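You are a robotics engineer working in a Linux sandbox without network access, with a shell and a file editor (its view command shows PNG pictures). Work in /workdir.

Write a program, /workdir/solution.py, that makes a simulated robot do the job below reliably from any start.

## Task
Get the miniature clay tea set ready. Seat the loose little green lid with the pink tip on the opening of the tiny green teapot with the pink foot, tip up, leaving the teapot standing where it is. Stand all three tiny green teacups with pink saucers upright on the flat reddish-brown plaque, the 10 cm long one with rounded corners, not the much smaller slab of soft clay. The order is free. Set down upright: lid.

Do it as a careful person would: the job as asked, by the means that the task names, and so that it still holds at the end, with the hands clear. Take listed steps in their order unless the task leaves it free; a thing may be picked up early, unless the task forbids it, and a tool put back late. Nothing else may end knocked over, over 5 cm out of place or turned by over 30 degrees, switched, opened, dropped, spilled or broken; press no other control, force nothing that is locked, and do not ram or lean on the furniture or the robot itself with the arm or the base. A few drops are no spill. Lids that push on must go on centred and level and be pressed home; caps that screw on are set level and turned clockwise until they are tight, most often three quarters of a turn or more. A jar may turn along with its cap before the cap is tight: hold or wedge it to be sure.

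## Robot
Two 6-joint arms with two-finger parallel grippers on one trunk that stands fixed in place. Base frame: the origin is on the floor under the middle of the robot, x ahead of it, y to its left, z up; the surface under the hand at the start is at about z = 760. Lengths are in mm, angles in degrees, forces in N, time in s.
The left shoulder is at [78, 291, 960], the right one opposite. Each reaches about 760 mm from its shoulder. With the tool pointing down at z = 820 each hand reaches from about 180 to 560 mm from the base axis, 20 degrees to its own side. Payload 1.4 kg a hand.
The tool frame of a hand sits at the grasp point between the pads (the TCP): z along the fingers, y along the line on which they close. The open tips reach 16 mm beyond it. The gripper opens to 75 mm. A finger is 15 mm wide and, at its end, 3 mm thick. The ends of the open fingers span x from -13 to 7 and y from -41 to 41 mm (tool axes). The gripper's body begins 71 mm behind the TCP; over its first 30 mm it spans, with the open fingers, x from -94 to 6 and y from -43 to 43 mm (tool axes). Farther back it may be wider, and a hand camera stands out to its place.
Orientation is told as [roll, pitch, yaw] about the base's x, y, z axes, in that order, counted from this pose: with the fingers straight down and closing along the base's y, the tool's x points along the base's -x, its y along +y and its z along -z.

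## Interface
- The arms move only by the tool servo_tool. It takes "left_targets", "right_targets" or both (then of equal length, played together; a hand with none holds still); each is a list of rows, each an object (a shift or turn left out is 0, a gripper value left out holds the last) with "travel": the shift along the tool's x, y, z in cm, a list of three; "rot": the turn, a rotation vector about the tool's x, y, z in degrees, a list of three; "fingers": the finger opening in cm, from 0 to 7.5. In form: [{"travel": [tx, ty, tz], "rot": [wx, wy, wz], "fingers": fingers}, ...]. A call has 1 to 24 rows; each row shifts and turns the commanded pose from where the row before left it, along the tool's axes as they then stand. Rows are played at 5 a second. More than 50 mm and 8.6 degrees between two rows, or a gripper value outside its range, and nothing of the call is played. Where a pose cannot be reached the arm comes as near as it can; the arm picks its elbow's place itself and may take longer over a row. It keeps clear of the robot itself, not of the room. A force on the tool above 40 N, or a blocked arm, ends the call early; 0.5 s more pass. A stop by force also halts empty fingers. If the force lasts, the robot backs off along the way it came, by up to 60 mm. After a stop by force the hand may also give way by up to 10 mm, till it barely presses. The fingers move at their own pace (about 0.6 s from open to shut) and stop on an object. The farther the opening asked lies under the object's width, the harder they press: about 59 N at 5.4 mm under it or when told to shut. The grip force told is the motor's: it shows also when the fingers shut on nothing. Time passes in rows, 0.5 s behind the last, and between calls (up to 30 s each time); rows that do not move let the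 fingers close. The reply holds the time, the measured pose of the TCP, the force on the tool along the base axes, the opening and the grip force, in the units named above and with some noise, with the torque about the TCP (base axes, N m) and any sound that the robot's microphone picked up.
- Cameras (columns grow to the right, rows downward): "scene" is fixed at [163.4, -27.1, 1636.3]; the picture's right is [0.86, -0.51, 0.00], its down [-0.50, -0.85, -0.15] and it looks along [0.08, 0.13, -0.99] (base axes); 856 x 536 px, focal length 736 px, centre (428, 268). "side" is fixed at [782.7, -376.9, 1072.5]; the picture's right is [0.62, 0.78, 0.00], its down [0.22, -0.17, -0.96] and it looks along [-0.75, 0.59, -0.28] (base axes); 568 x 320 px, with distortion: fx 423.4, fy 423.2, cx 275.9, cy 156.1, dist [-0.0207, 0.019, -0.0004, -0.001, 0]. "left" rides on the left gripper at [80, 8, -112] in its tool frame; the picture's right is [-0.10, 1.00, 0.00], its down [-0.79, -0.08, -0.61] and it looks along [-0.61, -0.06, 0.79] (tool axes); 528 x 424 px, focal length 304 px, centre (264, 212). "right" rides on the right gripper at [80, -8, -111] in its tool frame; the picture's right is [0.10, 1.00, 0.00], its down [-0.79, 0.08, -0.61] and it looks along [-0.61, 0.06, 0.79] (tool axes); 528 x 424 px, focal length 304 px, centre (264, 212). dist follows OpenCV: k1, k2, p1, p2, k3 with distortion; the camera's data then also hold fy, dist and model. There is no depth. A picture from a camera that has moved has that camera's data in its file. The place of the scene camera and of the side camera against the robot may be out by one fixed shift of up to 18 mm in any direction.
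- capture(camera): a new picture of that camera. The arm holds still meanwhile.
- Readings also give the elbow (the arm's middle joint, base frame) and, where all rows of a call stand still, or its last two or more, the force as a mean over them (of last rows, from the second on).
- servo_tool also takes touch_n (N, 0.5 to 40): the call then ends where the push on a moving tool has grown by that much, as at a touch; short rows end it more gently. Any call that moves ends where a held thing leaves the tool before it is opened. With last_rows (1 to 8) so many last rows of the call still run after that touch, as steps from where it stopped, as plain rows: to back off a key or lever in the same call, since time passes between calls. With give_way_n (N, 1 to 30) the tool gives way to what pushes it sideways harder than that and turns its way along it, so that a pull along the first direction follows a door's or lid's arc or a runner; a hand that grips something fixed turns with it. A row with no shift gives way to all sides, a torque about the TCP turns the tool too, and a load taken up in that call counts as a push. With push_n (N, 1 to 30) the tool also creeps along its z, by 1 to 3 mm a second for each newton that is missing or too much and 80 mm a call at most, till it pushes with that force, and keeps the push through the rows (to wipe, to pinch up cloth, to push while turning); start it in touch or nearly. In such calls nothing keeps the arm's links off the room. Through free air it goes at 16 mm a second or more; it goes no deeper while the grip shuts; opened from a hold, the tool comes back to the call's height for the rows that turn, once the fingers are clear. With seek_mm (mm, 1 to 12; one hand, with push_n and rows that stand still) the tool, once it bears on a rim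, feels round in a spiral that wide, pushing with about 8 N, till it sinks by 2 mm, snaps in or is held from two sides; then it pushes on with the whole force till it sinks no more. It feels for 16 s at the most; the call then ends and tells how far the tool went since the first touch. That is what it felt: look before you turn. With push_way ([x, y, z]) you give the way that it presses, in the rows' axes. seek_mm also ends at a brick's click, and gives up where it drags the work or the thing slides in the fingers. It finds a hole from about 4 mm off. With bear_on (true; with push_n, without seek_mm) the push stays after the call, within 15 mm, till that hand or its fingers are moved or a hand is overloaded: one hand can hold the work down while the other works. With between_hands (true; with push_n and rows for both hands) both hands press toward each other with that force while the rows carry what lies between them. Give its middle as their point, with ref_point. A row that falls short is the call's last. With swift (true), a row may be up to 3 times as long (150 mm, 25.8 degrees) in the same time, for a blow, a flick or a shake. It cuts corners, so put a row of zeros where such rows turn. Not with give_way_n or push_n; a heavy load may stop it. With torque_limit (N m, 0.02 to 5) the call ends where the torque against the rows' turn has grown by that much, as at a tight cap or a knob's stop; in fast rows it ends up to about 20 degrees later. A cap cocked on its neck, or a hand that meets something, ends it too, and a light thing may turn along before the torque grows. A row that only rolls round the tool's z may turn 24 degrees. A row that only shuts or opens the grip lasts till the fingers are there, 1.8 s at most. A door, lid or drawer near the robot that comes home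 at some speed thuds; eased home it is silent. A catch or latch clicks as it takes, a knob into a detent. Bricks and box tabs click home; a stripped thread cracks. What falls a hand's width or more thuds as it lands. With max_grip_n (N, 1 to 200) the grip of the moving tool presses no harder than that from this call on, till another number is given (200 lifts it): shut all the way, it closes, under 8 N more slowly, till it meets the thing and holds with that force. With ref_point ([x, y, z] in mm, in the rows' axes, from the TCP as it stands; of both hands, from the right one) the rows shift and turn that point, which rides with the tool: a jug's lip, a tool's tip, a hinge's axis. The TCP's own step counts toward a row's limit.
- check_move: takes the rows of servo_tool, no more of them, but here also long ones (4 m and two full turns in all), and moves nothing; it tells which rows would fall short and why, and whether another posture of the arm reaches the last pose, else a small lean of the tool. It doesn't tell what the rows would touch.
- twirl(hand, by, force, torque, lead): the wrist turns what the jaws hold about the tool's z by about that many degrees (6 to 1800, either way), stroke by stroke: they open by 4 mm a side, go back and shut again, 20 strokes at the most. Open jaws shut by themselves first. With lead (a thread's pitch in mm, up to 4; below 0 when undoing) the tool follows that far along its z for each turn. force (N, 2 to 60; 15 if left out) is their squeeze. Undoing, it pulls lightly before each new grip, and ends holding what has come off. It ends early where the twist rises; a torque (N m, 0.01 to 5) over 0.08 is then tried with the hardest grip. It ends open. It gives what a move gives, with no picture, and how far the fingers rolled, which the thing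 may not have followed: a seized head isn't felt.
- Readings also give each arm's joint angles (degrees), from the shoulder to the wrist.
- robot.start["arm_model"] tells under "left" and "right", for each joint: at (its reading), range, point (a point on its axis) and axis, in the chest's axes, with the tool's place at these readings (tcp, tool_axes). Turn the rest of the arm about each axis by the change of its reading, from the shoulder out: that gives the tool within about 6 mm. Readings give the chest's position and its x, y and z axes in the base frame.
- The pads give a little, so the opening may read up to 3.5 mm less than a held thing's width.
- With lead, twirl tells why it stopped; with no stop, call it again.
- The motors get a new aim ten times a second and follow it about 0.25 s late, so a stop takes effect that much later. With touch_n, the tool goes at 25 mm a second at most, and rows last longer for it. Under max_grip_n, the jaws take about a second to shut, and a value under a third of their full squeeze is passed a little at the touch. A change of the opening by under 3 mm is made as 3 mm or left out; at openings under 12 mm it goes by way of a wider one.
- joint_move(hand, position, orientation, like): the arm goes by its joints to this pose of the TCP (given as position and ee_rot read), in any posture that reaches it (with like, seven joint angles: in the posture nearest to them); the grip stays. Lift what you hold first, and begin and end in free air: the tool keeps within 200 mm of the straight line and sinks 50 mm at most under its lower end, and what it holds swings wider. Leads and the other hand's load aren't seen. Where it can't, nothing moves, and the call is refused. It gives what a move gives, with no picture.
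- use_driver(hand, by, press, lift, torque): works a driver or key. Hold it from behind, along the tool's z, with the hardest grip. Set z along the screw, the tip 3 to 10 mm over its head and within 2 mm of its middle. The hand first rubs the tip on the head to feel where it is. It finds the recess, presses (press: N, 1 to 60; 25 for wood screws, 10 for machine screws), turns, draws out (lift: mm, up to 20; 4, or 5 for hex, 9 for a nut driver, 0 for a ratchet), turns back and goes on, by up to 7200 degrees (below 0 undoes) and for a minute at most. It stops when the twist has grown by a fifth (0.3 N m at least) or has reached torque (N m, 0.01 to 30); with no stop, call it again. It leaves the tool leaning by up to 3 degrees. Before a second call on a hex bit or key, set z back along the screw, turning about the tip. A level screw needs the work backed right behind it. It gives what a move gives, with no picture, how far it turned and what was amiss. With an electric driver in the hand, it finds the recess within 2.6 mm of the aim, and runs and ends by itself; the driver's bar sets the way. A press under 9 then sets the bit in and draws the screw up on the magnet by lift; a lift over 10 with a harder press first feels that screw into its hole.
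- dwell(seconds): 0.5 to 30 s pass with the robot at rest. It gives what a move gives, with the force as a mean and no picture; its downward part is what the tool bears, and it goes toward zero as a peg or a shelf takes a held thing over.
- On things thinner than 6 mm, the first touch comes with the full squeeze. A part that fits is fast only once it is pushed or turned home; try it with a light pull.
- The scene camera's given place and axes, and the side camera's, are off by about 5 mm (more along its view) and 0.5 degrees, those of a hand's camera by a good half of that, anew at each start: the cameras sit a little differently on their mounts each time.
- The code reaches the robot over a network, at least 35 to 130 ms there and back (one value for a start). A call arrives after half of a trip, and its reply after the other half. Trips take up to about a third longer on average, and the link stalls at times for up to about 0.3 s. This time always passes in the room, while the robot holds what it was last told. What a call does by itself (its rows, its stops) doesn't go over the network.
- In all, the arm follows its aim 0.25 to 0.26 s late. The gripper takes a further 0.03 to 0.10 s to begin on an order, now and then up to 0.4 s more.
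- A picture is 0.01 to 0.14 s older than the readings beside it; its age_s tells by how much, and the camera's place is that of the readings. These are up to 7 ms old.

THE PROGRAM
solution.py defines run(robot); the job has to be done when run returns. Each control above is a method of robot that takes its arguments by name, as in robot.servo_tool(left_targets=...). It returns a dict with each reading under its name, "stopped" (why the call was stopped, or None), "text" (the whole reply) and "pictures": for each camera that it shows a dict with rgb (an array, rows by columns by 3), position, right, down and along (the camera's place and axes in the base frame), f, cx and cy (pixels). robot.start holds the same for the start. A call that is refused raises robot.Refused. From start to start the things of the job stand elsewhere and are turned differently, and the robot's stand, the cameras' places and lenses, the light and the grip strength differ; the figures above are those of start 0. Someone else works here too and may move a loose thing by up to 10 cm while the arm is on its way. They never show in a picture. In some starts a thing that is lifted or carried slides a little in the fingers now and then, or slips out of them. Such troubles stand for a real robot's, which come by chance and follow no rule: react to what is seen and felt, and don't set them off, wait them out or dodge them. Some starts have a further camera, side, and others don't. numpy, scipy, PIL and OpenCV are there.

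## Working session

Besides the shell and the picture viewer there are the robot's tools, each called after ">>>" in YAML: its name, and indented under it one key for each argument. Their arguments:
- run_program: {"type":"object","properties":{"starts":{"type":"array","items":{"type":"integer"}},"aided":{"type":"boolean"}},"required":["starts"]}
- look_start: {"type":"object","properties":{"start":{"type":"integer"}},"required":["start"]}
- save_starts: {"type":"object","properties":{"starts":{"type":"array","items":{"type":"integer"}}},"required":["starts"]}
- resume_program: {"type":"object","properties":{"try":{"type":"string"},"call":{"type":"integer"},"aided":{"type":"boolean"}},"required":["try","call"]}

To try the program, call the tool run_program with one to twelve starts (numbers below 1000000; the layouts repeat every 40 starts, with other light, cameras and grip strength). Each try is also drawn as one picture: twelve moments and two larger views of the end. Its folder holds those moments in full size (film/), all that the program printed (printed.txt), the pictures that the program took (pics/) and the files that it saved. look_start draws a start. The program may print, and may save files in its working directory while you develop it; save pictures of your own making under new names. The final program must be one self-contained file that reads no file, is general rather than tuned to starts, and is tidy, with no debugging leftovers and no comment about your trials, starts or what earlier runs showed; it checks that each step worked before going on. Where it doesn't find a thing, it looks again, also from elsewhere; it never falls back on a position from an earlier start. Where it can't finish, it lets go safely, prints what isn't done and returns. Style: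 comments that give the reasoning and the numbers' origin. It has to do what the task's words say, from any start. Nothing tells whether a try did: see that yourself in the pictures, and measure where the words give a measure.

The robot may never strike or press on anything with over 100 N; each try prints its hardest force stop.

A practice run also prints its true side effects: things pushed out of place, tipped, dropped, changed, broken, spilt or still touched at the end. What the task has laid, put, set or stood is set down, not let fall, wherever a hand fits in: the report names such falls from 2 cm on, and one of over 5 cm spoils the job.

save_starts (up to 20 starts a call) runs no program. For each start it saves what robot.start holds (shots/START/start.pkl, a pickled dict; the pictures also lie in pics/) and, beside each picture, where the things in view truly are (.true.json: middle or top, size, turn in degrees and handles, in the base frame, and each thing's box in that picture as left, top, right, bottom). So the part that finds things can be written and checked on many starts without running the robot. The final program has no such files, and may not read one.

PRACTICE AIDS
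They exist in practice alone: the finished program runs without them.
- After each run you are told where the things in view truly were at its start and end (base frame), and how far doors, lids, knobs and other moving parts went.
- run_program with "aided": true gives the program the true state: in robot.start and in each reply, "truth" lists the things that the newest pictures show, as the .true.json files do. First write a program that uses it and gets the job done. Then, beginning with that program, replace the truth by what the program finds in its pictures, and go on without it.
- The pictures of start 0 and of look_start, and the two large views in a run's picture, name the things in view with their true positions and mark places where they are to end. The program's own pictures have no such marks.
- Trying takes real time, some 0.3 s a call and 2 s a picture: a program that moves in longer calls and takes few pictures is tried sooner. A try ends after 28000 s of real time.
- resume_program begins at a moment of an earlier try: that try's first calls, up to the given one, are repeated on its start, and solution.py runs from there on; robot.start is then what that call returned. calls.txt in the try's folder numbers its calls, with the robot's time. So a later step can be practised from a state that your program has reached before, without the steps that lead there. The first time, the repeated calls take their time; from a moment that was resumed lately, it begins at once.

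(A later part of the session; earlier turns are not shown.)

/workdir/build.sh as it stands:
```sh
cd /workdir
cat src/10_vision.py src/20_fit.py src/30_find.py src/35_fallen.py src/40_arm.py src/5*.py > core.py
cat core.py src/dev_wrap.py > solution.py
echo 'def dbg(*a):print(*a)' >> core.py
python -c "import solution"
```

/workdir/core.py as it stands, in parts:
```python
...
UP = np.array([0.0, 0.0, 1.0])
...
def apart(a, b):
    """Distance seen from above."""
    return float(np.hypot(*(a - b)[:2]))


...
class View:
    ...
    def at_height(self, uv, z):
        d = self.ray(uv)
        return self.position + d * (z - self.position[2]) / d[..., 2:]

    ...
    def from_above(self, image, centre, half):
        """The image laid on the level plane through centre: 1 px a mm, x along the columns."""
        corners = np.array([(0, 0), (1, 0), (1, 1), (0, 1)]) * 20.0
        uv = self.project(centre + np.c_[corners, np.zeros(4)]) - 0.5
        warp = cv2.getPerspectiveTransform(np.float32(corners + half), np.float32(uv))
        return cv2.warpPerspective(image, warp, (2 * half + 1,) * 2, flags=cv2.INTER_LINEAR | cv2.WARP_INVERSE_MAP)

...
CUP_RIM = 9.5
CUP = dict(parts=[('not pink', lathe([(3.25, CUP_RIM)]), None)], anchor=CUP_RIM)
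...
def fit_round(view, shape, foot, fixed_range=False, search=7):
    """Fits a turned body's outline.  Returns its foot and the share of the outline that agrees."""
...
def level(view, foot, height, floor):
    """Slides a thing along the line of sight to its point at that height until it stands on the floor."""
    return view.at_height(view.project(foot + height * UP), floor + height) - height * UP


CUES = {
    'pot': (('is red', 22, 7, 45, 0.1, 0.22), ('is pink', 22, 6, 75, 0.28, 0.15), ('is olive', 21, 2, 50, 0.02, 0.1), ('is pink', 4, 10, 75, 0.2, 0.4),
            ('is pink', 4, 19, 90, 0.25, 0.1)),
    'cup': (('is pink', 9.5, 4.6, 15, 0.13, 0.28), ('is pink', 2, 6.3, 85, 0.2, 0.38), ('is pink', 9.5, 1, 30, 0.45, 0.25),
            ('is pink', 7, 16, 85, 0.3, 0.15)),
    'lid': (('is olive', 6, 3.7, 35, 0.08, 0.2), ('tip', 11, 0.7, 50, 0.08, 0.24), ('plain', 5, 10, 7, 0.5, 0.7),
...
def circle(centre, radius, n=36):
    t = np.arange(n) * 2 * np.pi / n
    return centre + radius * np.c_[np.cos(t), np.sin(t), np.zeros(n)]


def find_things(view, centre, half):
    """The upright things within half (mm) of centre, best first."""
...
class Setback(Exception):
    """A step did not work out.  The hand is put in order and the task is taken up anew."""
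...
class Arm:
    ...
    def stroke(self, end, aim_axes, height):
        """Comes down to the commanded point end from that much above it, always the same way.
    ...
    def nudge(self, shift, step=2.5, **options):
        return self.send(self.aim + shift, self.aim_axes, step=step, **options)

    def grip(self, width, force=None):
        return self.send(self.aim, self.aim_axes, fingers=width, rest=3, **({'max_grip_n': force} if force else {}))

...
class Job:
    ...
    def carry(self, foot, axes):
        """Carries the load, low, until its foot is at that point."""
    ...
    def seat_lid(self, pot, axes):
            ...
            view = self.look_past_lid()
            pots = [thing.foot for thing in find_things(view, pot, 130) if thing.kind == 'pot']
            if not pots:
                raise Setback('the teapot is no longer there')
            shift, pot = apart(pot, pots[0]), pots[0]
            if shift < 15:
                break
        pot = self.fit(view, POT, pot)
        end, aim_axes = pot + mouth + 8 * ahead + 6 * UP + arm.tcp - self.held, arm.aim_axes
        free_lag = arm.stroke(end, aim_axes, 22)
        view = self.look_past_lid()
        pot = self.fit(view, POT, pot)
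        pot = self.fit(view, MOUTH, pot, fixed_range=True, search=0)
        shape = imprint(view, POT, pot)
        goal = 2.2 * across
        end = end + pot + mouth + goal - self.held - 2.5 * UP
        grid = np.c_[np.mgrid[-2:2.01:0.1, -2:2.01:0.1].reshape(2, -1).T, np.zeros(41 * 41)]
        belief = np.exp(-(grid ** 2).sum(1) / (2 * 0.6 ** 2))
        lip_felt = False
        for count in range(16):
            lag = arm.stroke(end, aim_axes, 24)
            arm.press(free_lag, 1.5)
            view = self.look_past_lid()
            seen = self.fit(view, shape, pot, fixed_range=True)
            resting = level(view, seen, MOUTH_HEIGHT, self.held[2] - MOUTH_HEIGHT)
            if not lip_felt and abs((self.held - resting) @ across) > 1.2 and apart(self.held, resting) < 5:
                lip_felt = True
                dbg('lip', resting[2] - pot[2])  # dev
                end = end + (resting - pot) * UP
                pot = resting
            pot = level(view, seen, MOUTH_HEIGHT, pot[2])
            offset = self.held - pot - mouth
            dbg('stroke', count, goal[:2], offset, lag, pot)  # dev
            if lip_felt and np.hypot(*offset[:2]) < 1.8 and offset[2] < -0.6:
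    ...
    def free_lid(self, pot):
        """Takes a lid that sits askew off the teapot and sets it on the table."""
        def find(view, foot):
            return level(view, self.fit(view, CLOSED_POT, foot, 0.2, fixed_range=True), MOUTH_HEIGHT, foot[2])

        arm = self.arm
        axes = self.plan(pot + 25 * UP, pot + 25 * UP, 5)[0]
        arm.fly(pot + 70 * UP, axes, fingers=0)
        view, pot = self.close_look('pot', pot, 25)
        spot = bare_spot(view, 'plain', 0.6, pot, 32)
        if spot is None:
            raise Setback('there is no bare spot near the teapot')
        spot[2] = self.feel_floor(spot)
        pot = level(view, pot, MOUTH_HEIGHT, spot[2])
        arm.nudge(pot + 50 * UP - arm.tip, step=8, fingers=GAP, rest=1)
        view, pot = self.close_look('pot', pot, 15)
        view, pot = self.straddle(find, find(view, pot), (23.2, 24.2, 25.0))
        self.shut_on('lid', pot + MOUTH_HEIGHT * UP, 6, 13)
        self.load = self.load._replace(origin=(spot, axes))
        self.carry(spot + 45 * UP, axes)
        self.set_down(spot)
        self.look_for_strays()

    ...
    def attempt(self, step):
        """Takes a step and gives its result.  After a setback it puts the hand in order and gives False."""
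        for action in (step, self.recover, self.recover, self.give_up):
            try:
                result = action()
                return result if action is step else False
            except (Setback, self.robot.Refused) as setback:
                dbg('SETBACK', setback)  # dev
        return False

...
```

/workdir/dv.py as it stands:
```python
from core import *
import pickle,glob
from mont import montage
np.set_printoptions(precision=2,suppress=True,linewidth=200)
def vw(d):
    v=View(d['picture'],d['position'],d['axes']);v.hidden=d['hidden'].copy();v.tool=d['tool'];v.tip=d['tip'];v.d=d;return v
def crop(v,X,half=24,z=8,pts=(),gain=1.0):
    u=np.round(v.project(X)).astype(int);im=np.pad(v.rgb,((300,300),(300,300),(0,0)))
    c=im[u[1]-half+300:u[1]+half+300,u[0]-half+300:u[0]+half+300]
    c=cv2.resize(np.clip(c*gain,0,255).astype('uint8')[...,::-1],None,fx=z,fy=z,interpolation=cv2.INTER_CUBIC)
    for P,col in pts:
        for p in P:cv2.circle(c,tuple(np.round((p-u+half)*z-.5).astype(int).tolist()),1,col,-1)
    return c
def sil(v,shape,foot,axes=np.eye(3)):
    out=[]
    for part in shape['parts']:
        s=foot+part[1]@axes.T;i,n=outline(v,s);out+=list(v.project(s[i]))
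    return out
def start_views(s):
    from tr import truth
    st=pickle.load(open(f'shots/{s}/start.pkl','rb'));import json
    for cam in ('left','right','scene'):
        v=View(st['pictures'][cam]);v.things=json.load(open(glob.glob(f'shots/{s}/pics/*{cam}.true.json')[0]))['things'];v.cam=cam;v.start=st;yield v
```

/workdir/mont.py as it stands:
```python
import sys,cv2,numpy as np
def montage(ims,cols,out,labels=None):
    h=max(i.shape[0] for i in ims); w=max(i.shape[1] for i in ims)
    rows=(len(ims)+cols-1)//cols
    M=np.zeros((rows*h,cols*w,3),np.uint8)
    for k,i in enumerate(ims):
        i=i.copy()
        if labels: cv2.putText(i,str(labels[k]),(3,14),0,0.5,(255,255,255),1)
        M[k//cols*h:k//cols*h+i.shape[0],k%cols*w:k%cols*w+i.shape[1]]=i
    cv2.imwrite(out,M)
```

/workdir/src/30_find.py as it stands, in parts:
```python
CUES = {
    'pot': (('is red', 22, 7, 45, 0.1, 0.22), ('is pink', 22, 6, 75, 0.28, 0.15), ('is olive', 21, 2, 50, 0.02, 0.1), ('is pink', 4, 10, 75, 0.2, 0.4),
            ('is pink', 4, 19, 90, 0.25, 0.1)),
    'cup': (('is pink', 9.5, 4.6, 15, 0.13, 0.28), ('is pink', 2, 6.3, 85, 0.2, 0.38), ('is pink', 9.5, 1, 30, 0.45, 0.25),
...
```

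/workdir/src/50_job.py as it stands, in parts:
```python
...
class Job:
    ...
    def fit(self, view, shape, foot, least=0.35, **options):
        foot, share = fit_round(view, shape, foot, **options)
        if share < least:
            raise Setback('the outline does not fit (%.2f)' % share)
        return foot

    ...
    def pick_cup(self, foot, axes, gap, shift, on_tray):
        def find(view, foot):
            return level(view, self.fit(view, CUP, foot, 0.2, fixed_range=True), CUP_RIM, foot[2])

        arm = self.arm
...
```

View /workdir/v/b.png

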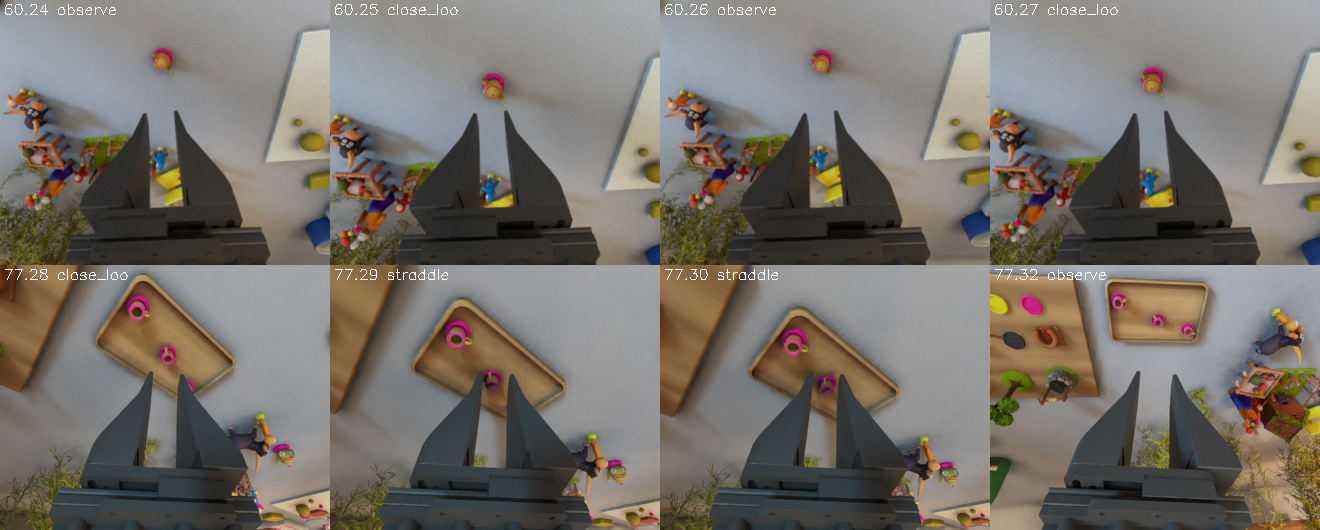

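View /workdir/v/a.png

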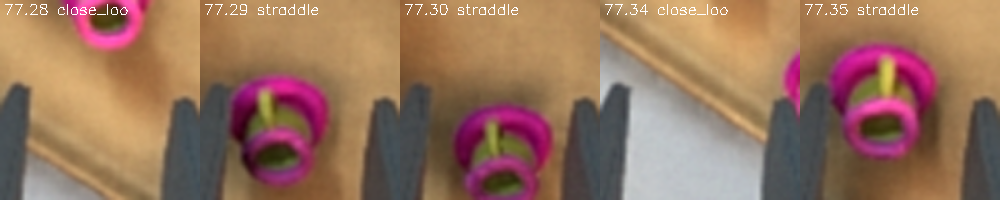

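```bash
cd /workdir && cat > an50.py <<'E'
from dv import *
import sys,collections
def marks(v,kind,c,half=25):
    y,x=np.mgrid[20:2*half+21,20:2*half+21].reshape(2,-1);M=[]
    for channel,height,radius,percent,none,full in CUES[kind]:
        above=v.from_above(v.channel(channel),c+height*UP,half+20)
        dx,dy,_=np.round(circle(0,radius,16)).astype(int).T
        M.append((np.sort(above[y[:,None]+dy,x[:,None]+dx])[:,round(percent*.15)]-none)/(full-none))
    M=np.array(M);k=M.min(0).argmax();return M[:,k]
R=collections.defaultdict(list)
for f in sorted(sum([glob.glob(f'runs/{r}*/log.pkl') for r in sys.argv[1:]],[])):
    L=pickle.load(open(f,'rb'));T={}
    for i,d in enumerate(L):
        if d['tag'] not in('observe','close_look'):continue
        v=vw(d);T=d['truth']
        lid=[t for t in T if t['name']=='clay teapot lid']
        for t in T:
            kind={'clay teapot':'pot','clay teapot lid':'lid','clay teacup with pressed-on saucer':'cup'}.get(t['name'])
            c=np.array(t['centre'],float)
            if not kind or t.get('tilt',0)>9 or apart(c,d['tip'])>(45 if d['tag']=='observe' else 22) or (kind=='lid' and c[2]>770):continue
            closed=kind=='pot' and lid and lid[0]['centre'][2]>780
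            c[2]=760 if d['tag']=='observe' or kind!='cup' else 764
            m=marks(v,kind,c);R[kind+' closed'*bool(closed),d['tag']].append((m.min(),m,f[5:16],i))
for k,r in sorted(R.items()):
    r.sort(key=lambda a:a[0]);print(k,len(r),np.percentile([a[0] for a in r],[5,25,50]))
    for a in r[:4]:print('    ',a[1],a[2],a[3])
E
python an50.py 026 031 032 033
```

```text
Traceback (most recent call last):
  File "/workdir/an50.py", line 19, in <module>
    c=np.array(t['centre'],float)
               ~^^^^^^^^^^
KeyError: 'centre'
```

```bash
cd /workdir && sed -i "s/c=np.array(t\['centre'\],float)/c=np.array(t.get('centre',[0,0,0]),float)/" an50.py && python an50.py 026 031 032 033
```

```text
('cup', 'close_look') 182 [1.37 1.58 1.8 ]
     [1.78 1.37 2.25 1.2 ] 026_start70 89
     [1.55 1.43 2.25 1.22] 026_start70 60
     [1.9  1.39 2.25 1.26] 026_start70 50
     [1.46 1.86 2.25 1.26] 026_start70 80
('cup', 'observe') 344 [1.45 1.78 2.  ]
     [1.7  2.99 2.25 1.15] 026_start48 39
     [1.15 1.66 2.25 2.  ] 026_start59 37
     [1.16 1.61 2.25 2.  ] 026_start48 38
     [1.71 2.68 2.25 1.29] 031_start70 71
('lid', 'close_look') 82 [1.76 1.92 1.99]
     [1.52 2.95 1.76 2.44] 032_start58 53
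     [1.55 3.75 1.88 2.41] 032_start58 54
     [1.72 2.6  1.62 1.63] 026_start59 12
     [1.74 3.51 1.64 1.7 ] 026_start59 13
('lid', 'observe') 47 [1.74 1.91 2.  ]
     [1.59 1.64 2.07 2.23] 033_start60 11
     [1.71 1.69 2.03 2.4 ] 033_start66 12
     [1.94 2.83 1.74 1.76] 026_start49 11
     [1.8  2.17 1.74 1.76] 032_start49 11
('pot', 'observe') 54 [0.99 1.09 1.17]
     [1.71 1.29 3.8  2.33 0.81] 033_start74 10
     [2.21 1.66 3.62 2.61 0.95] 031_start44 17
     [2.24 1.5  3.67 1.9  0.97] 032_start44 27
     [1.79 1.41 4.28 1.86 1.  ] 033_start76 10
('pot closed', 'close_look') 54 [0.91 1.02 1.11]
     [0.77 2.11 4.3  1.8  1.19] 033_start60 52
     [0.81 1.93 4.71 2.42 1.06] 033_start66 24
     [0.88 1.81 4.53 2.12 1.19] 033_start60 25
     [0.92 1.84 4.82 1.79 1.03] 033_start61 51
('pot closed', 'observe') 74 [0.56 0.93 1.06]
     [0.45 1.93 4.94 2.27 1.1 ] 026_start52 24
     [0.45 2.01 4.92 2.78 1.15] 026_start70 32
     [0.59 2.15 5.41 2.38 0.46] 033_start63 25
     [0.52 1.56 4.03 0.83 1.1 ] 026_start52 22
```

```bash
cd /workdir && cat > an51.py <<'E'
from dv import *
import sys,collections,core
VAR={'now':CUES['pot'],
 'a':(('is red', 22, 7, 60, 0.1, 0.2), ('is pink', 22, 6, 75, 0.28, 0.15), ('is olive', 21, 2, 50, 0.02, 0.1), ('is pink', 4, 10, 75, 0.2, 0.4),('is pink', 4, 19, 75, 0.25, 0.1)),
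 'b':(('is red', 22, 7, 67, 0.1, 0.2), ('is pink', 22, 6, 75, 0.28, 0.15), ('is olive', 21, 2, 50, 0.05, 0.2), ('is pink', 4, 10, 75, 0.25, 0.45),('is pink', 4, 19, 75, 0.3, 0.15)),
 'c':(('is red', 22, 7, 60, 0.08, 0.18), ('is pink', 22, 6, 75, 0.28, 0.15), ('is olive', 21, 2, 50, 0.05, 0.2), ('is pink', 4, 10, 75, 0.25, 0.45),('is pink', 4, 19, 80, 0.35, 0.2))}
def scores(v,cues,c,half):
    y,x=np.mgrid[20:2*half+21,20:2*half+21].reshape(2,-1);s=np.full(len(x),9.)
    for channel,height,radius,percent,none,full in [cues[3]]+list(cues):
        above=v.from_above(v.channel(channel),c+height*UP,half+20)
        dx,dy,_=np.round(circle(0,radius,16)).astype(int).T
        s=np.minimum(s,(np.sort(above[y[:,None]+dy,x[:,None]+dx])[:,round(percent*.15)]-none)/(full-none))
        x,y,s=[a[s>.3] for a in(x,y,s)]
    return c[:2]+np.c_[x,y]-half-20,s
P=collections.defaultdict(list);N=collections.defaultdict(list)
for f in sorted(sum([glob.glob(f'runs/{r}*/log.pkl') for r in sys.argv[1:]],[])):
    L=pickle.load(open(f,'rb'));pot=[t['centre'] for d in L for t in d['truth'] if t['name']=='clay teapot'][0]
    for i,d in enumerate(L):
        if d['tag'] not in('observe','visit','close_look'):continue
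        v=vw(d);c=v.at_height(v.centre-(0,60),760);pot=np.array(pot,float)
        for k,cues in VAR.items():
            xy,s=scores(v,cues,c,200);near=np.linalg.norm(xy-pot[:2],axis=1)<38
            if apart(pot,d['tip'])<45:P[k].append((round(s[near].max(initial=0),2),f[5:16],i))
            if (~near).any():j=np.where(~near,s,0).argmax();N[k].append((round(s[j],2),f[5:16],i,xy[j].round().tolist()))
for k in VAR:
    print(k,len(P[k]),np.percentile([p[0] for p in P[k]],[5,25,50]),sorted(P[k])[:6]);print('    neg',sum(n[0]>.85 for n in N[k]),sorted(N[k])[::-1][:5])
E
time python an51.py 026 031 033 | sed 's/np.float[0-9]*//g'
```

```text
now 128 [0.68 0.99 1.07] [((0.0), '031_start53', 20), ((0.46), '031_start53', 21), ((0.5), '033_start63', 25), ((0.53), '026_start52', 22), ((0.56), '033_start63', 26), ((0.64), '033_start61', 21)]
    neg 0 [((0.59), '031_start58', 48, [693.0, -1.0]), ((0.44), '033_start66', 53, [688.0, 132.0]), ((0.43), '031_start70', 9, [746.0, 91.0]), ((0.4), '031_start44', 28, [747.0, -23.0]), ((0.35), '031_start44', 38, [738.0, -23.0])]
a 128 [1.17 1.46 1.6 ] [((0.0), '031_start53', 20), ((0.94), '031_start53', 21), ((1.09), '033_start66', 49), ((1.13), '031_start44', 17), ((1.14), '031_start44', 10), ((1.14), '031_start44', 28)]
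    neg 21 [((1.3), '033_start63', 27, [766.0, -30.0]), ((1.23), '033_start77', 53, [673.0, 4.0]), ((1.23), '033_start63', 28, [752.0, 31.0]), ((1.22), '031_start58', 48, [687.0, 2.0]), ((1.22), '031_start44', 38, [742.0, -22.0])]
b 128 [1.38 1.53 1.72] [((0.4), '031_start53', 20), ((0.41), '031_start53', 21), ((1.23), '026_start49', 10), ((1.29), '026_start51', 10), ((1.3), '033_start66', 49), ((1.35), '033_start61', 10)]
    neg 17 [((1.16), '033_start63', 28, [752.0, 31.0]), ((1.11), '033_start63', 27, [765.0, -29.0]), ((1.03), '033_start69', 24, [647.0, 136.0]), ((0.98), '026_start44', 25, [746.0, -30.0]), ((0.97), '031_start58', 48, [686.0, 3.0])]
c 128 [1.38 1.6  1.73] [((0.0), '031_start53', 20), ((0.51), '031_start53', 21), ((1.23), '026_start49', 10), ((1.29), '026_start51', 10), ((1.29), '033_start66', 49), ((1.35), '033_start61', 10)]
    neg 11 [((1.16), '033_start63', 28, [752.0, 31.0]), ((1.11), '033_start63', 27, [765.0, -29.0]), ((0.98), '026_start44', 25, [746.0, -30.0]), ((0.97), '031_start58', 48, [687.0, 2.0]), ((0.95), '031_start44', 57, [752.0, -21.0])]
real	1m55.022s
user	2m5.705s
sys	0m6.513s
```

```bash
cd /workdir && python - <<'E'
s=open('an51.py').read()
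a=s.index("VAR=");b=s.index("def scores")
s=s[:a]+'''VAR={
 'd':(('is red', 22, 7, 60, 0.1, 0.2), ('is pink', 22, 6, 75, 0.28, 0.15), ('is olive', 21, 2, 50, 0.05, 0.2), ('is pink', 4, 10, 75, 0.25, 0.45),('is pink', 4, 19, 90, 0.3, 0.15)),
 'e':(('is red', 22, 7, 45, 0.08, 0.18), ('is pink', 22, 6, 75, 0.28, 0.15), ('is olive', 21, 2, 50, 0.05, 0.2), ('is pink', 4, 10, 75, 0.25, 0.45),('is pink', 4, 19, 80, 0.35, 0.2)),
 'f':(('is red', 22, 7, 60, 0.08, 0.18), ('is pink', 22, 6, 75, 0.28, 0.15), ('is olive', 21, 2, 50, 0.05, 0.2), ('is pink', 4, 10, 75, 0.25, 0.45),('is pink', 4, 19, 80, 0.35, 0.2),('plain',0,21,60,0.45,0.65))}
'''+s[b:]
open('an51.py','w').write(s)
E
time python an51.py 026 031 033 | sed 's/np.float[0-9]*//g'
```

```text
Traceback (most recent call last):
  File "/workdir/an51.py", line 22, in <module>
    xy,s=scores(v,cues,c,200);near=np.linalg.norm(xy-pot[:2],axis=1)<38
         ~~~~~~^^^^^^^^^^^^^^
  File "/workdir/an51.py", line 12, in scores
    s=np.minimum(s,(np.sort(above[y[:,None]+dy,x[:,None]+dx])[:,round(percent*.15)]-none)/(full-none))
                            ~~~~~^^^^^^^^^^^^^^^^^^^^^^^^^^^
IndexError: index 441 is out of bounds for axis 1 with size 441

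real	0m3.951s
user	0m4.027s
sys	0m0.571s
```

```bash
cd /workdir && sed -i "s/('plain',0,21,60/('plain',0,20,60/" an51.py && python an51.py 026 031 033 | sed 's/np.float[0-9]*//g'
```

```text
d 128 [1.28 1.38 1.44] [((0.0), '031_start53', 20), ((0.34), '031_start53', 21), ((1.09), '033_start66', 49), ((1.22), '033_start63', 30), ((1.23), '026_start49', 10), ((1.27), '026_start44', 10)]
    neg 10 [((1.01), '033_start63', 27, [766.0, -30.0]), ((0.98), '026_start44', 25, [746.0, -30.0]), ((0.97), '031_start58', 48, [687.0, 2.0]), ((0.95), '031_start44', 57, [752.0, -21.0]), ((0.94), '031_start44', 10, [740.0, -14.0])]
e 128 [1.01 1.41 1.54] [((0.0), '031_start53', 20), ((0.34), '031_start53', 21), ((0.8), '033_start63', 25), ((0.84), '026_start52', 22), ((0.87), '033_start63', 26), ((0.97), '033_start61', 21)]
    neg 0 [((0.51), '031_start44', 17, [736.0, -22.0]), ((0.43), '031_start44', 38, [736.0, -22.0]), ((0.39), '031_start44', 57, [749.0, -22.0]), ((0.38), '031_start58', 48, [694.0, -1.0]), ((0.37), '031_start44', 10, [738.0, -15.0])]
f 128 [1.38 1.6  1.73] [((0.0), '031_start53', 20), ((0.51), '031_start53', 21), ((1.23), '026_start49', 10), ((1.29), '026_start51', 10), ((1.29), '033_start66', 49), ((1.35), '033_start61', 10)]
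    neg 3 [((1.01), '033_start63', 27, [766.0, -30.0]), ((0.93), '026_start44', 25, [744.0, -30.0]), ((0.92), '031_start44', 38, [742.0, -21.0]), ((0.83), '031_start44', 17, [740.0, -22.0]), ((0.8), '031_start44', 57, [750.0, -21.0])]
```

```bash
cd /workdir && python - <<'E'
def sub(f,a,b):
    s=open(f).read(); assert s.count(a)==1,(f,a,s.count(a)); open(f,'w').write(s.replace(a,b))
sub('src/30_find.py',"""    'pot': (('is red', 22, 7, 45, 0.1, 0.22), ('is pink', 22, 6, 75, 0.28, 0.15), ('is olive', 21, 2, 50, 0.02, 0.1), ('is pink', 4, 10, 75, 0.2, 0.4),
            ('is pink', 4, 19, 90, 0.25, 0.1)),""","""    'pot': (('is red', 22, 7, 45, 0.07, 0.16), ('is pink', 22, 6, 75, 0.28, 0.15), ('is olive', 21, 2, 50, 0.05, 0.2),
            ('is pink', 4, 10, 75, 0.25, 0.45), ('is pink', 4, 19, 80, 0.35, 0.2)),""")
E
sh build.sh; sed -n '/floor -0.30/,/shut/p' runs/033_start77/dbg.txt; cat > an52.py <<'E'
from dv import *
import sys
ims=[];lab=[]
for f in sorted(glob.glob('runs/033*/log.pkl'))[-5:]:
    L=pickle.load(open(f,'rb'));D=[l.split() for l in open(f.replace('log.pkl','dbg.txt'))]
    for w in [w for w in D if w[2]=='shut'][1:]:
        d=L[int(w[0])-1];v=vw(d)
        ims.append(cv2.resize(crop(v,v.tip+[0,0,-5],30,4,gain=1.3),(200,200),interpolation=cv2.INTER_AREA));lab.append(f[14:16]+'.'+w[0]+' '+w[3])
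montage(ims,8,'v/a.png',lab)
E
python an52.py
```

```text
 34   152 floor -0.30
 35   159    raw 0.46
 36   160 straddle 0 [0.12 3.35 6.05] 5.70
 36   164    raw 0.77
 36   165 straddle 1 [-0.48  0.33  6.23] 6.26
 37   165 straddle 1 [0.64 0.5  6.31] 6.17
 37   167 shut 9.60 [ 0.31 -0.6   6.23]
```

View /workdir/v/a.png

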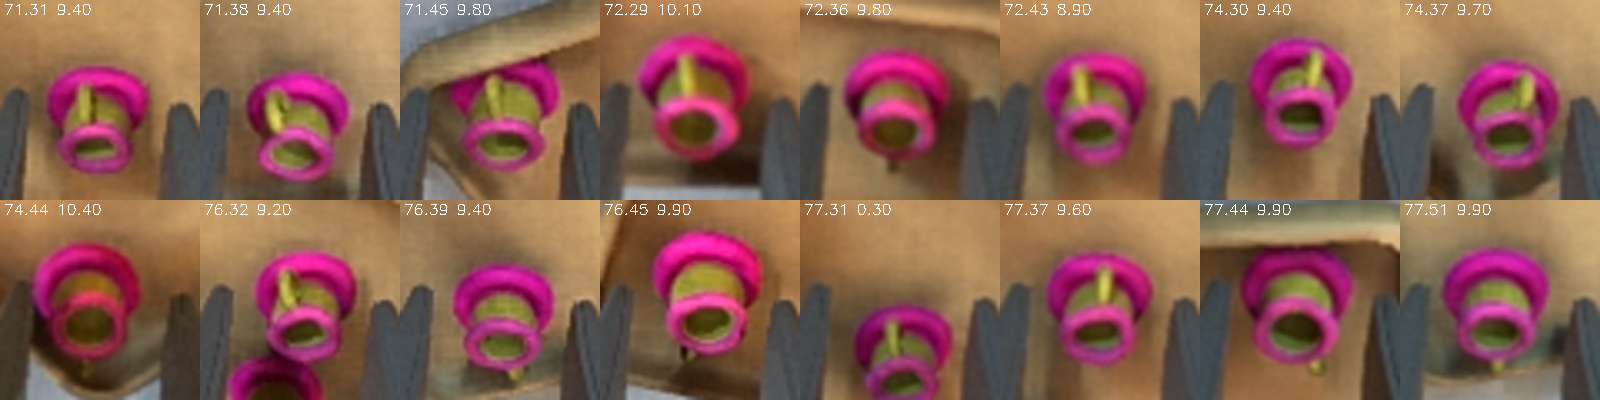

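```bash
cd /workdir && cat > an53.py <<'E'
from dv import *
import sys
rows=[];miss=0
for f in sorted(sum([glob.glob(f'runs/{r}*/log.pkl') for r in sys.argv[1:]],[])):
    L=pickle.load(open(f,'rb'))
    for i,d in enumerate(L):
        if d['tag'] not in('straddle','close_look'):continue
        T=[t for t in d['truth'] if 'teacup' in t['name'] and apart(np.array(t['centre']),d['tip'])<22 and t['tilt']<9]
        if not T or d['tip'][2]>800:continue
        v=vw(d);c=np.r_[d['tip'][:2],d['tip'][2]-6 if d['tag']=='straddle' else 765]
        near=[t.foot for t in find_things(v,c,14) if t.kind=='cup']
        if not near:miss+=1;print('miss',f[5:16],i,d['tag']);continue
        p=min(near,key=lambda q:apart(q,c))
        o=[]
        for s in(7,3,0):
            q,share=fit_round(v,CUP,p,True,s);q=level(v,q,CUP_RIM,p[2]);o+=[apart(q,p),share]
        rows.append((o,f[5:16],i,d['tag']))
A=np.array([r[0] for r in rows]);print(len(A),miss);print(np.percentile(A,[0,2,50,95,99,100],axis=0))
for r in sorted(rows,key=lambda r:-max(r[0][::2]))[:10]:print(np.array(r[0]),r[1:])
E
python an53.py 026 031 033
```

```text
miss 026_start44 46 straddle
miss 026_start56 34 straddle
miss 026_start56 35 straddle
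miss 026_start56 42 straddle
miss 026_start70 38 straddle
miss 026_start70 39 straddle
miss 026_start70 52 straddle
miss 026_start70 53 straddle
miss 026_start70 54 straddle
miss 026_start70 55 straddle
miss 026_start70 56 straddle
miss 026_start70 57 straddle
miss 026_start70 62 straddle
miss 026_start70 63 straddle
miss 026_start70 68 straddle
miss 026_start70 69 straddle
miss 026_start70 70 straddle
miss 026_start70 75 straddle
miss 026_start70 76 straddle
miss 026_start70 77 straddle
miss 026_start70 82 straddle
miss 026_start70 83 straddle
miss 026_start70 84 straddle
miss 026_start70 85 straddle
miss 026_start70 86 straddle
miss 026_start70 91 straddle
miss 026_start70 92 straddle
miss 026_start70 93 straddle
miss 026_start70 94 straddle
miss 026_start70 95 straddle
miss 031_start70 54 straddle
miss 031_start70 55 straddle
178 32
[[0.09 0.25 0.09 0.25 0.05 0.25]
 [0.13 0.36 0.13 0.35 0.09 0.33]
 [0.56 0.73 0.56 0.73 0.54 0.73]
 [1.55 1.   1.55 1.   1.41 1.  ]
 [2.61 1.   2.75 1.   2.6  1.  ]
 [2.98 1.   3.11 1.   3.11 1.  ]]
[2.32 0.44 3.11 0.35 3.11 0.35] ('033_start61', 45, 'straddle')
[2.98 0.25 2.98 0.25 2.59 0.25] ('033_start74', 42, 'straddle')
[2.68 0.33 2.68 0.35 2.65 0.33] ('033_start69', 27, 'straddle')
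[2.59 0.4  2.59 0.4  2.55 0.35] ('033_start61', 47, 'straddle')
[2.5  0.38 2.5  0.38 2.48 0.38] ('031_start44', 75, 'straddle')
[2.5  0.33 2.5  0.33 2.45 0.31] ('033_start69', 28, 'straddle')
[2.25 0.38 2.25 0.38 2.26 0.33] ('033_start72', 34, 'straddle')
[2.11 0.33 2.11 0.33 2.03 0.33] ('033_start72', 35, 'straddle')
[2.1  0.42 2.1  0.42 0.74 0.35] ('026_start49', 29, 'straddle')
[1.46 0.5  1.46 0.5  1.46 0.46] ('026_start53', 27, 'straddle')
```

```bash
cd /workdir && python - <<'E'
from dv import *
L=pickle.load(open('runs/033_start77/log.pkl','rb'))
for i in (28,29,30):
    d=L[i];v=vw(d);c=np.r_[d['tip'][:2],764.]
    p=min([t.foot for t in find_things(v,c,14) if t.kind=='cup'],key=lambda q:apart(q,c))
    if i==28:prior=p
    a,sa=fit_round(v,CUP,p,True,7);b,sb=fit_round(v,CUP,prior,True,7)
    a,b=level(v,a,CUP_RIM,764),level(v,b,CUP_RIM,764);print(i,d['tip'],p,a,sa,b,sb);prior=b
E
```

```text
28 [468.83 -84.68 797.55] [466.83 -84.68 764.  ] [466.94 -84.65 764.  ] 0.75 [466.94 -84.65 764.  ] 0.75
29 [461.75 -86.47 770.9 ] [466.75 -85.47 764.  ] [466.92 -85.32 764.  ] 0.5208333333333334 [466.92 -85.34 764.  ] 0.5208333333333334
30 [460.16 -92.35 770.39] [467.16 -85.35 764.  ] [466.56 -85.3  764.  ] 0.7291666666666666 [466.56 -85.29 764.  ] 0.7083333333333334
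```

```bash
cd /workdir && python - <<'E'
def sub(f,a,b):
    s=open(f).read(); assert s.count(a)==1,(f,a,s.count(a)); open(f,'w').write(s.replace(a,b))
sub('src/50_job.py',"""            return level(view, self.fit(view, CUP, foot, 0.2, fixed_range=True), CUP_RIM, foot[2])
""","""            foot = next((thing.foot for thing in find_things(view, foot, 8) if thing.kind == 'cup'), foot)
            return level(view, self.fit(view, CUP, foot, 0.2, fixed_range=True, search=3), CUP_RIM, foot[2])
""")
E
sh build.sh; grep -h "raw" runs/033*/dbg.txt | awk '{print $4}' | python -c "
import sys,numpy as np
a=np.array([float(x) for x in sys.stdin]);print(len(a),np.percentile(a,[5,25,50,75,95]))"; grep -h "strays" runs/033_start60/dbg.txt | cut -c1-400; python - <<'E'
import pickle,cv2,numpy as np
S=pickle.load(open('/workdir/runs/033_start60/scenes.pkl','rb'))
cv2.imwrite('/workdir/v/a.png',np.hstack([s[0]['rgb'][:,200:,::-1] for s in S[:2]]))
E
```

```text
100 [-1.1935 -0.275   0.235   0.76    1.5   ]
 26   103 strays [[250.0, 477.0], [312.0, 545.0], [329.0, 540.0], [332.0, 488.0], [339.0, 586.0], [370.0, 503.0], [376.0, 524.0], [438.0, 312.0]]
```

View /workdir/v/a.png

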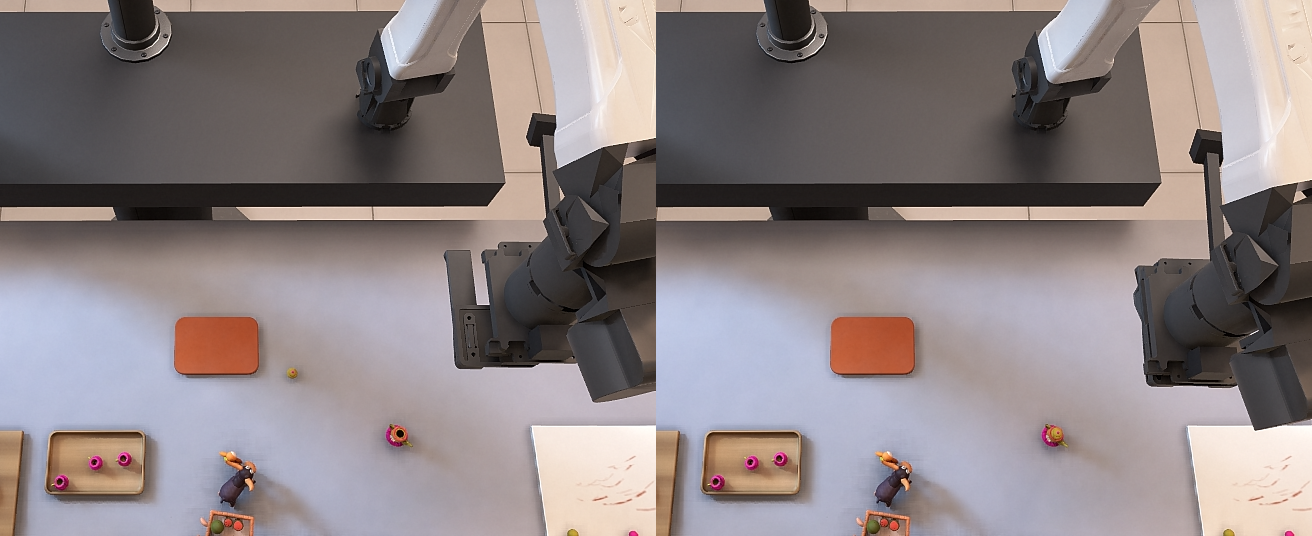

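```bash
cd /workdir && python - <<'E'
def sub(f,a,b):
    s=open(f).read(); assert s.count(a)==1,(f,a,s.count(a)); open(f,'w').write(s.replace(a,b))
J='src/50_job.py'
sub(J,"8 * ahead + 6 * UP + arm.tcp","8 * ahead + 3 * UP + arm.tcp")
sub(J,"free_lag = arm.stroke(end, aim_axes, 22)","free_lag = arm.stroke(end, aim_axes, 18)")
sub(J,"goal = 2.2 * across","goal = 2.7 * across")
sub(J,"apart(self.held, resting) < 5:","apart(self.held, resting) < 6:")
sub(J,"self.carry(spot + 45 * UP, axes)","self.carry(spot + 38 * UP, axes)")
sub(J,"except (Setback, self.robot.Refused) as setback:","except (Setback, self.robot.Refused, ValueError, cv2.error) as setback:")
open('src/dev_over.py','w').write('''

_past, N = Job.look_past_lid, [0, 0]
def look_past_lid(self):
    view = _past(self)
    N[0] += 1
    if N[1] < 2 and N[0] >= 2:
        N[0] = 0; N[1] += 1
        arm = self.arm
        rng = np.random.default_rng(int(arm.tcp[0] * 10))
        arm.nudge(np.r_[rng.normal(0, 4, 2), 6], fingers=24, rest=3); arm.grip(0)
        raise Setback('dropped on purpose')
    return view
Job.look_past_lid = look_past_lid
Job.cups_left = lambda self: None
''')
E
sh build.sh && cat core.py src/dev_wrap.py src/dev_over.py > solution.py
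```

```text
(no output)
```

>>> run_program:
  starts: [61,63,66,72]
  aided: true

```text
start 61: the program ran to its end; ended at 1004 s after 783 calls; force stops 0; side effects: none; picture: runs/034_start61/film.png
truly, at the start (base frame, mm): clay teapot lid middle [351.0, 154.0, 766.0], turned -54.0 degrees; clay teapot middle [421.0, 143.0, 771.0], turned -179.0 degrees; clay teacup with pressed-on saucer middle [464.0, -129.0, 770.0], turned -140.0 degrees; clay base plaque top [330.0, 50.0, 766.0], turned -90.0 degrees; clay teacup with pressed-on saucer middle [465.0, -86.0, 769.0], turned -128.0 degrees; clay teacup with pressed-on saucer middle [481.0, -46.0, 769.0], turned -12.0 degrees; orange clay figurine middle [462.0, 67.0, 779.0], turned -90.0 degrees; clay plate middle [457.0, -218.0, 769.0], turned -90.0 degrees; clay base plaque middle [330.0, 50.0, 763.0], turned -90.0 degrees; clay plate middle [457.0, -252.0, 769.0], turned -90.0 degrees; clay ox middle [489.0, 73.0, 787.0], turned -90.0 degrees; clay cooking stove middle [493.0, -212.0, 774.0], turned -82.0 degrees; clay flatbread middle [459.0, -290.0, 769.0], turned -90.0 degrees; clay watermelon half middle [533.0, 74.0, 800.0], turned -90.0 degrees; clay watermelon half middle [530.0, 64.0, 800.0], turned -90.0 degrees; small wooden tray middle [465.0, -85.0, 764.0], turned -90.0 degrees
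truly, at the end (base frame, mm): clay teapot lid middle [441.0, 150.0, 765.0], turned -135.0 degrees; clay teapot middle [421.0, 143.0, 771.0], turned -179.0 degrees; clay teacup with pressed-on saucer middle [464.0, -129.0, 770.0], turned -140.0 degrees; clay base plaque top [330.0, 50.0, 766.0], turned -90.0 degrees; clay teacup with pressed-on saucer middle [465.0, -86.0, 769.0], turned -128.0 degrees; clay teacup with pressed-on saucer middle [481.0, -46.0, 769.0], turned -12.0 degrees; clay plum middle [459.0, -360.0, 773.0], turned -40.0 degrees; clay lemon middle [459.0, -326.0, 773.0], turned -90.0 degrees; clay flatbread middle [459.0, -290.0, 769.0], turned -90.0 degrees; clay plate middle [457.0, -252.0, 769.0], turned -90.0 degrees; clay cooking pot middle [499.0, -336.0, 774.0], turned -90.0 degrees; clay pail middle [501.0, -372.0, 777.0], turned -90.0 degrees; clay water pitcher middle [503.0, -302.0, 776.0], turned -90.0 degrees; clay plate middle [457.0, -218.0, 769.0], turned -90.0 degrees; banding wheel plate middle [290.0, -580.0, 814.0], turned to -0.0 degrees (shut 0.0, open 360.0); clay griddle middle [497.0, -260.0, 770.0], turned -110.0 degrees
truly, parts that move: banding wheel plate turns from 0 (shut) to 360 (open) degrees: -0 at the start, -0 to -0 on the way, -0 at the end; clay house door turns from 0 (shut) to 100 (open) degrees: 38 at the start, 38 to 38 on the way, 38 at the end
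lid False cups True
339 pictures; dropped on purpose; no lid is to be seen; no lid is where it seemed to be; no lid is to be seen; no lid is where it seemed to be; no lid is to be seen; no lid is where it seemed to be; no lid is where it seemed to be; no lid is to be seen; no lid is where it seemed to be; no lid is where it seemed to be; no lid is to be seen; no lid is where it seemed to be; no lid is to be seen

start 63: the program ran to its end; ended at 414 s after 268 calls; force stops 0; side effects: none; picture: runs/034_start63/film.png
truly, at the start (base frame, mm): clay teapot lid middle [367.0, 152.0, 766.0], turned 93.0 degrees; clay teapot middle [503.0, 110.0, 771.0], turned 39.0 degrees; clay teacup with pressed-on saucer middle [524.0, -175.0, 770.0], turned -141.0 degrees; clay base plaque top [380.0, 0.0, 766.0], turned -90.0 degrees; clay teacup with pressed-on saucer middle [515.0, -136.0, 769.0], turned -128.0 degrees; clay teacup with pressed-on saucer middle [518.0, -95.0, 769.0], turned 65.0 degrees; clay base plaque middle [380.0, 0.0, 763.0], turned -90.0 degrees; orange clay figurine middle [512.0, 17.0, 779.0], turned -90.0 degrees; clay ox middle [539.0, 23.0, 787.0], turned -90.0 degrees; clay watermelon half middle [583.0, 24.0, 800.0], turned -90.0 degrees; clay watermelon half middle [580.0, 14.0, 800.0], turned -90.0 degrees; clay watermelon middle [584.0, 2.0, 804.0], turned -90.0 degrees; small wooden tray middle [515.0, -135.0, 764.0], turned -90.0 degrees; clay strawberry middle [598.0, 21.0, 801.0], turned -90.0 degrees; clay plate middle [507.0, -268.0, 769.0], turned -90.0 degrees; clay fruit cart middle [596.0, 11.0, 780.0], turned -90.0 degrees
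truly, at the end (base frame, mm): clay teapot lid middle [568.0, 82.0, 765.0], turned 87.0 degrees; clay teapot middle [503.0, 110.0, 771.0], turned 39.0 degrees; clay teacup with pressed-on saucer middle [524.0, -175.0, 770.0], turned -141.0 degrees; clay base plaque top [380.0, 0.0, 766.0], turned -90.0 degrees; clay teacup with pressed-on saucer middle [515.0, -136.0, 769.0], turned -128.0 degrees; clay teacup with pressed-on saucer middle [518.0, -95.0, 769.0], turned 65.0 degrees; clay lemon middle [509.0, -376.0, 773.0], turned -90.0 degrees; clay flatbread middle [509.0, -340.0, 769.0], turned -90.0 degrees; clay plum middle [509.0, -410.0, 773.0], turned -40.0 degrees; clay plate middle [507.0, -302.0, 769.0], turned -90.0 degrees; clay plate middle [507.0, -268.0, 769.0], turned -90.0 degrees; clay cooking pot middle [549.0, -386.0, 774.0], turned -90.0 degrees; clay water pitcher middle [553.0, -352.0, 776.0], turned -90.0 degrees; clay griddle middle [547.0, -310.0, 770.0], turned -110.0 degrees; clay pail middle [551.0, -422.0, 777.0], turned -90.0 degrees; clay cooking stove middle [543.0, -262.0, 774.0], turned -82.0 degrees
truly, parts that move: banding wheel plate turns from 0 (shut) to 360 (open) degrees: -0 at the start, -0 to -0 on the way, -0 at the end; clay house door turns from 0 (shut) to 100 (open) degrees: 38 at the start, 38 to 38 on the way, 38 at the end
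lid False cups True
88 pictures; dropped on purpose; the toppled thing lies out of reach; the toppled thing lies out of reach; the toppled thing lies out of reach; the toppled thing lies out of reach; the toppled thing lies out of reach; the toppled thing lies out of reach; the toppled thing lies out of reach; the toppled thing lies out of reach; the toppled thing lies out of reach; the toppled thing lies out of reach; the toppled thing lies out of reach; the toppled thing lies out of reach; the toppled thing lies out of reach

start 66: the program ran to its end; ended at 380 s after 266 calls; force stops 0; side effects: none; picture: runs/034_start66/film.png
truly, at the start (base frame, mm): clay teapot lid middle [372.0, 136.0, 766.0], turned 115.0 degrees; clay teapot middle [554.0, 208.0, 771.0], turned -12.0 degrees; clay teacup with pressed-on saucer middle [492.0, -174.0, 770.0], turned 139.0 degrees; clay base plaque top [380.0, 0.0, 766.0], turned -90.0 degrees; clay teacup with pressed-on saucer middle [515.0, -136.0, 769.0], turned -128.0 degrees; clay teacup with pressed-on saucer middle [535.0, -96.0, 769.0], turned 92.0 degrees; clay base plaque middle [380.0, 0.0, 763.0], turned -90.0 degrees; orange clay figurine middle [512.0, 17.0, 779.0], turned -90.0 degrees; clay ox middle [539.0, 23.0, 787.0], turned -90.0 degrees; clay watermelon half middle [583.0, 24.0, 800.0], turned -90.0 degrees; clay watermelon half middle [580.0, 14.0, 800.0], turned -90.0 degrees; small wooden tray middle [515.0, -135.0, 764.0], turned -90.0 degrees; clay watermelon middle [584.0, 2.0, 804.0], turned -90.0 degrees; clay plate middle [507.0, -268.0, 769.0], turned -90.0 degrees; clay strawberry middle [598.0, 21.0, 801.0], turned -90.0 degrees; clay fruit cart middle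 [596.0, 11.0, 780.0], turned -90.0 degrees
truly, at the end (base frame, mm): clay teapot lid middle [696.0, 350.0, 765.0], turned 100.0 degrees; clay teapot middle [554.0, 208.0, 771.0], turned -12.0 degrees; clay teacup with pressed-on saucer middle [492.0, -174.0, 770.0], turned 139.0 degrees; clay base plaque top [380.0, 0.0, 766.0], turned -90.0 degrees; clay teacup with pressed-on saucer middle [515.0, -136.0, 769.0], turned -128.0 degrees; clay teacup with pressed-on saucer middle [535.0, -96.0, 769.0], turned 92.0 degrees; clay lemon middle [509.0, -376.0, 773.0], turned -90.0 degrees; clay flatbread middle [509.0, -340.0, 769.0], turned -90.0 degrees; clay plum middle [509.0, -410.0, 773.0], turned -40.0 degrees; clay plate middle [507.0, -302.0, 769.0], turned -90.0 degrees; clay plate middle [507.0, -268.0, 769.0], turned -90.0 degrees; clay cooking pot middle [549.0, -386.0, 774.0], turned -90.0 degrees; clay water pitcher middle [553.0, -352.0, 776.0], turned -90.0 degrees; clay pail middle [551.0, -422.0, 777.0], turned -90.0 degrees; clay griddle middle [547.0, -310.0, 770.0], turned -110.0 degrees; clay cooking stove middle [543.0, -262.0, 774.0], turned -82.0 degrees
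truly, parts that move: banding wheel plate turns from 0 (shut) to 360 (open) degrees: -0 at the start, -0 to -0 on the way, -0 at the end; clay house door turns from 0 (shut) to 100 (open) degrees: 38 at the start, 38 to 38 on the way, 38 at the end
lid False cups True
88 pictures; dropped on purpose; the toppled thing lies out of reach; the toppled thing lies out of reach; the toppled thing lies out of reach; the toppled thing lies out of reach; the toppled thing lies out of reach; the toppled thing lies out of reach; the toppled thing lies out of reach; the toppled thing lies out of reach; the toppled thing lies out of reach; the toppled thing lies out of reach; the toppled thing lies out of reach; the toppled thing lies out of reach; the toppled thing lies out of reach

start 72: the program ran to its end; ended at 515 s after 383 calls; force stops 0; side effects: none; picture: runs/034_start72/film.png
truly, at the start (base frame, mm): clay teapot lid middle [331.0, 292.0, 766.0], turned 44.0 degrees; clay teapot middle [434.0, 211.0, 771.0], turned -72.0 degrees; clay teacup with pressed-on saucer middle [480.0, -118.0, 770.0], turned -173.0 degrees; clay base plaque top [330.0, 50.0, 766.0], turned -90.0 degrees; clay teacup with pressed-on saucer middle [465.0, -86.0, 769.0], turned -128.0 degrees; clay teacup with pressed-on saucer middle [449.0, -50.0, 769.0], turned 5.0 degrees; clay base plaque middle [330.0, 50.0, 763.0], turned -90.0 degrees; orange clay figurine middle [462.0, 67.0, 779.0], turned -90.0 degrees; small wooden tray middle [465.0, -85.0, 764.0], turned -90.0 degrees; clay ox middle [489.0, 73.0, 787.0], turned -90.0 degrees; clay watermelon half middle [533.0, 74.0, 800.0], turned -90.0 degrees; clay watermelon half middle [530.0, 64.0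, 800.0], turned -90.0 degrees; clay plate middle [457.0, -218.0, 769.0], turned -90.0 degrees; clay watermelon middle [534.0, 52.0, 804.0], turned -90.0 degrees; clay strawberry middle [548.0, 71.0, 801.0], turned -90.0 degrees; clay fruit cart middle [546.0, 61.0, 780.0], turned -90.0 degrees
truly, at the end (base frame, mm): clay teapot lid middle [445.0, 211.0, 765.0], turned 144.0 degrees; clay teapot middle [424.0, 214.0, 771.0], turned -70.0 degrees; clay teacup with pressed-on saucer middle [480.0, -118.0, 770.0], turned -173.0 degrees; clay base plaque top [330.0, 50.0, 766.0], turned -90.0 degrees; clay teacup with pressed-on saucer middle [465.0, -86.0, 769.0], turned -128.0 degrees; clay teacup with pressed-on saucer middle [449.0, -50.0, 769.0], turned 5.0 degrees; clay plum middle [459.0, -360.0, 773.0], turned -40.0 degrees; clay lemon middle [459.0, -326.0, 773.0], turned -90.0 degrees; clay flatbread middle [459.0, -290.0, 769.0], turned -90.0 degrees; clay plate middle [457.0, -252.0, 769.0], turned -90.0 degrees; clay cooking pot middle [499.0, -336.0, 774.0], turned -90.0 degrees; clay pail middle [501.0, -372.0, 777.0], turned -90.0 degrees; clay water pitcher middle [503.0, -302.0, 776.0], turned -90.0 degrees; banding wheel plate middle [290.0, -580.0, 814.0], turned to -0.0 degrees (shut 0.0, open 360.0); clay plate middle [457.0, -218.0, 769.0], turned -90.0 degrees; clay griddle middle [497.0, -260.0, 770.0], turned -110.0 degrees
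truly, parts that move: banding wheel plate turns from 0 (shut) to 360 (open) degrees: -0 at the start, -0 to -0 on the way, -0 at the end; clay house door turns from 0 (shut) to 100 (open) degrees: 38 at the start, 38 to 38 on the way, 38 at the end
lid False cups True
113 pictures; dropped on purpose; dropped on purpose; the toppled lid has moved; the toppled lid has moved; the toppled lid has moved; the toppled lid has moved; the toppled lid has moved; the toppled lid has moved; the toppled lid has moved; the toppled lid has moved; the toppled lid has moved
```

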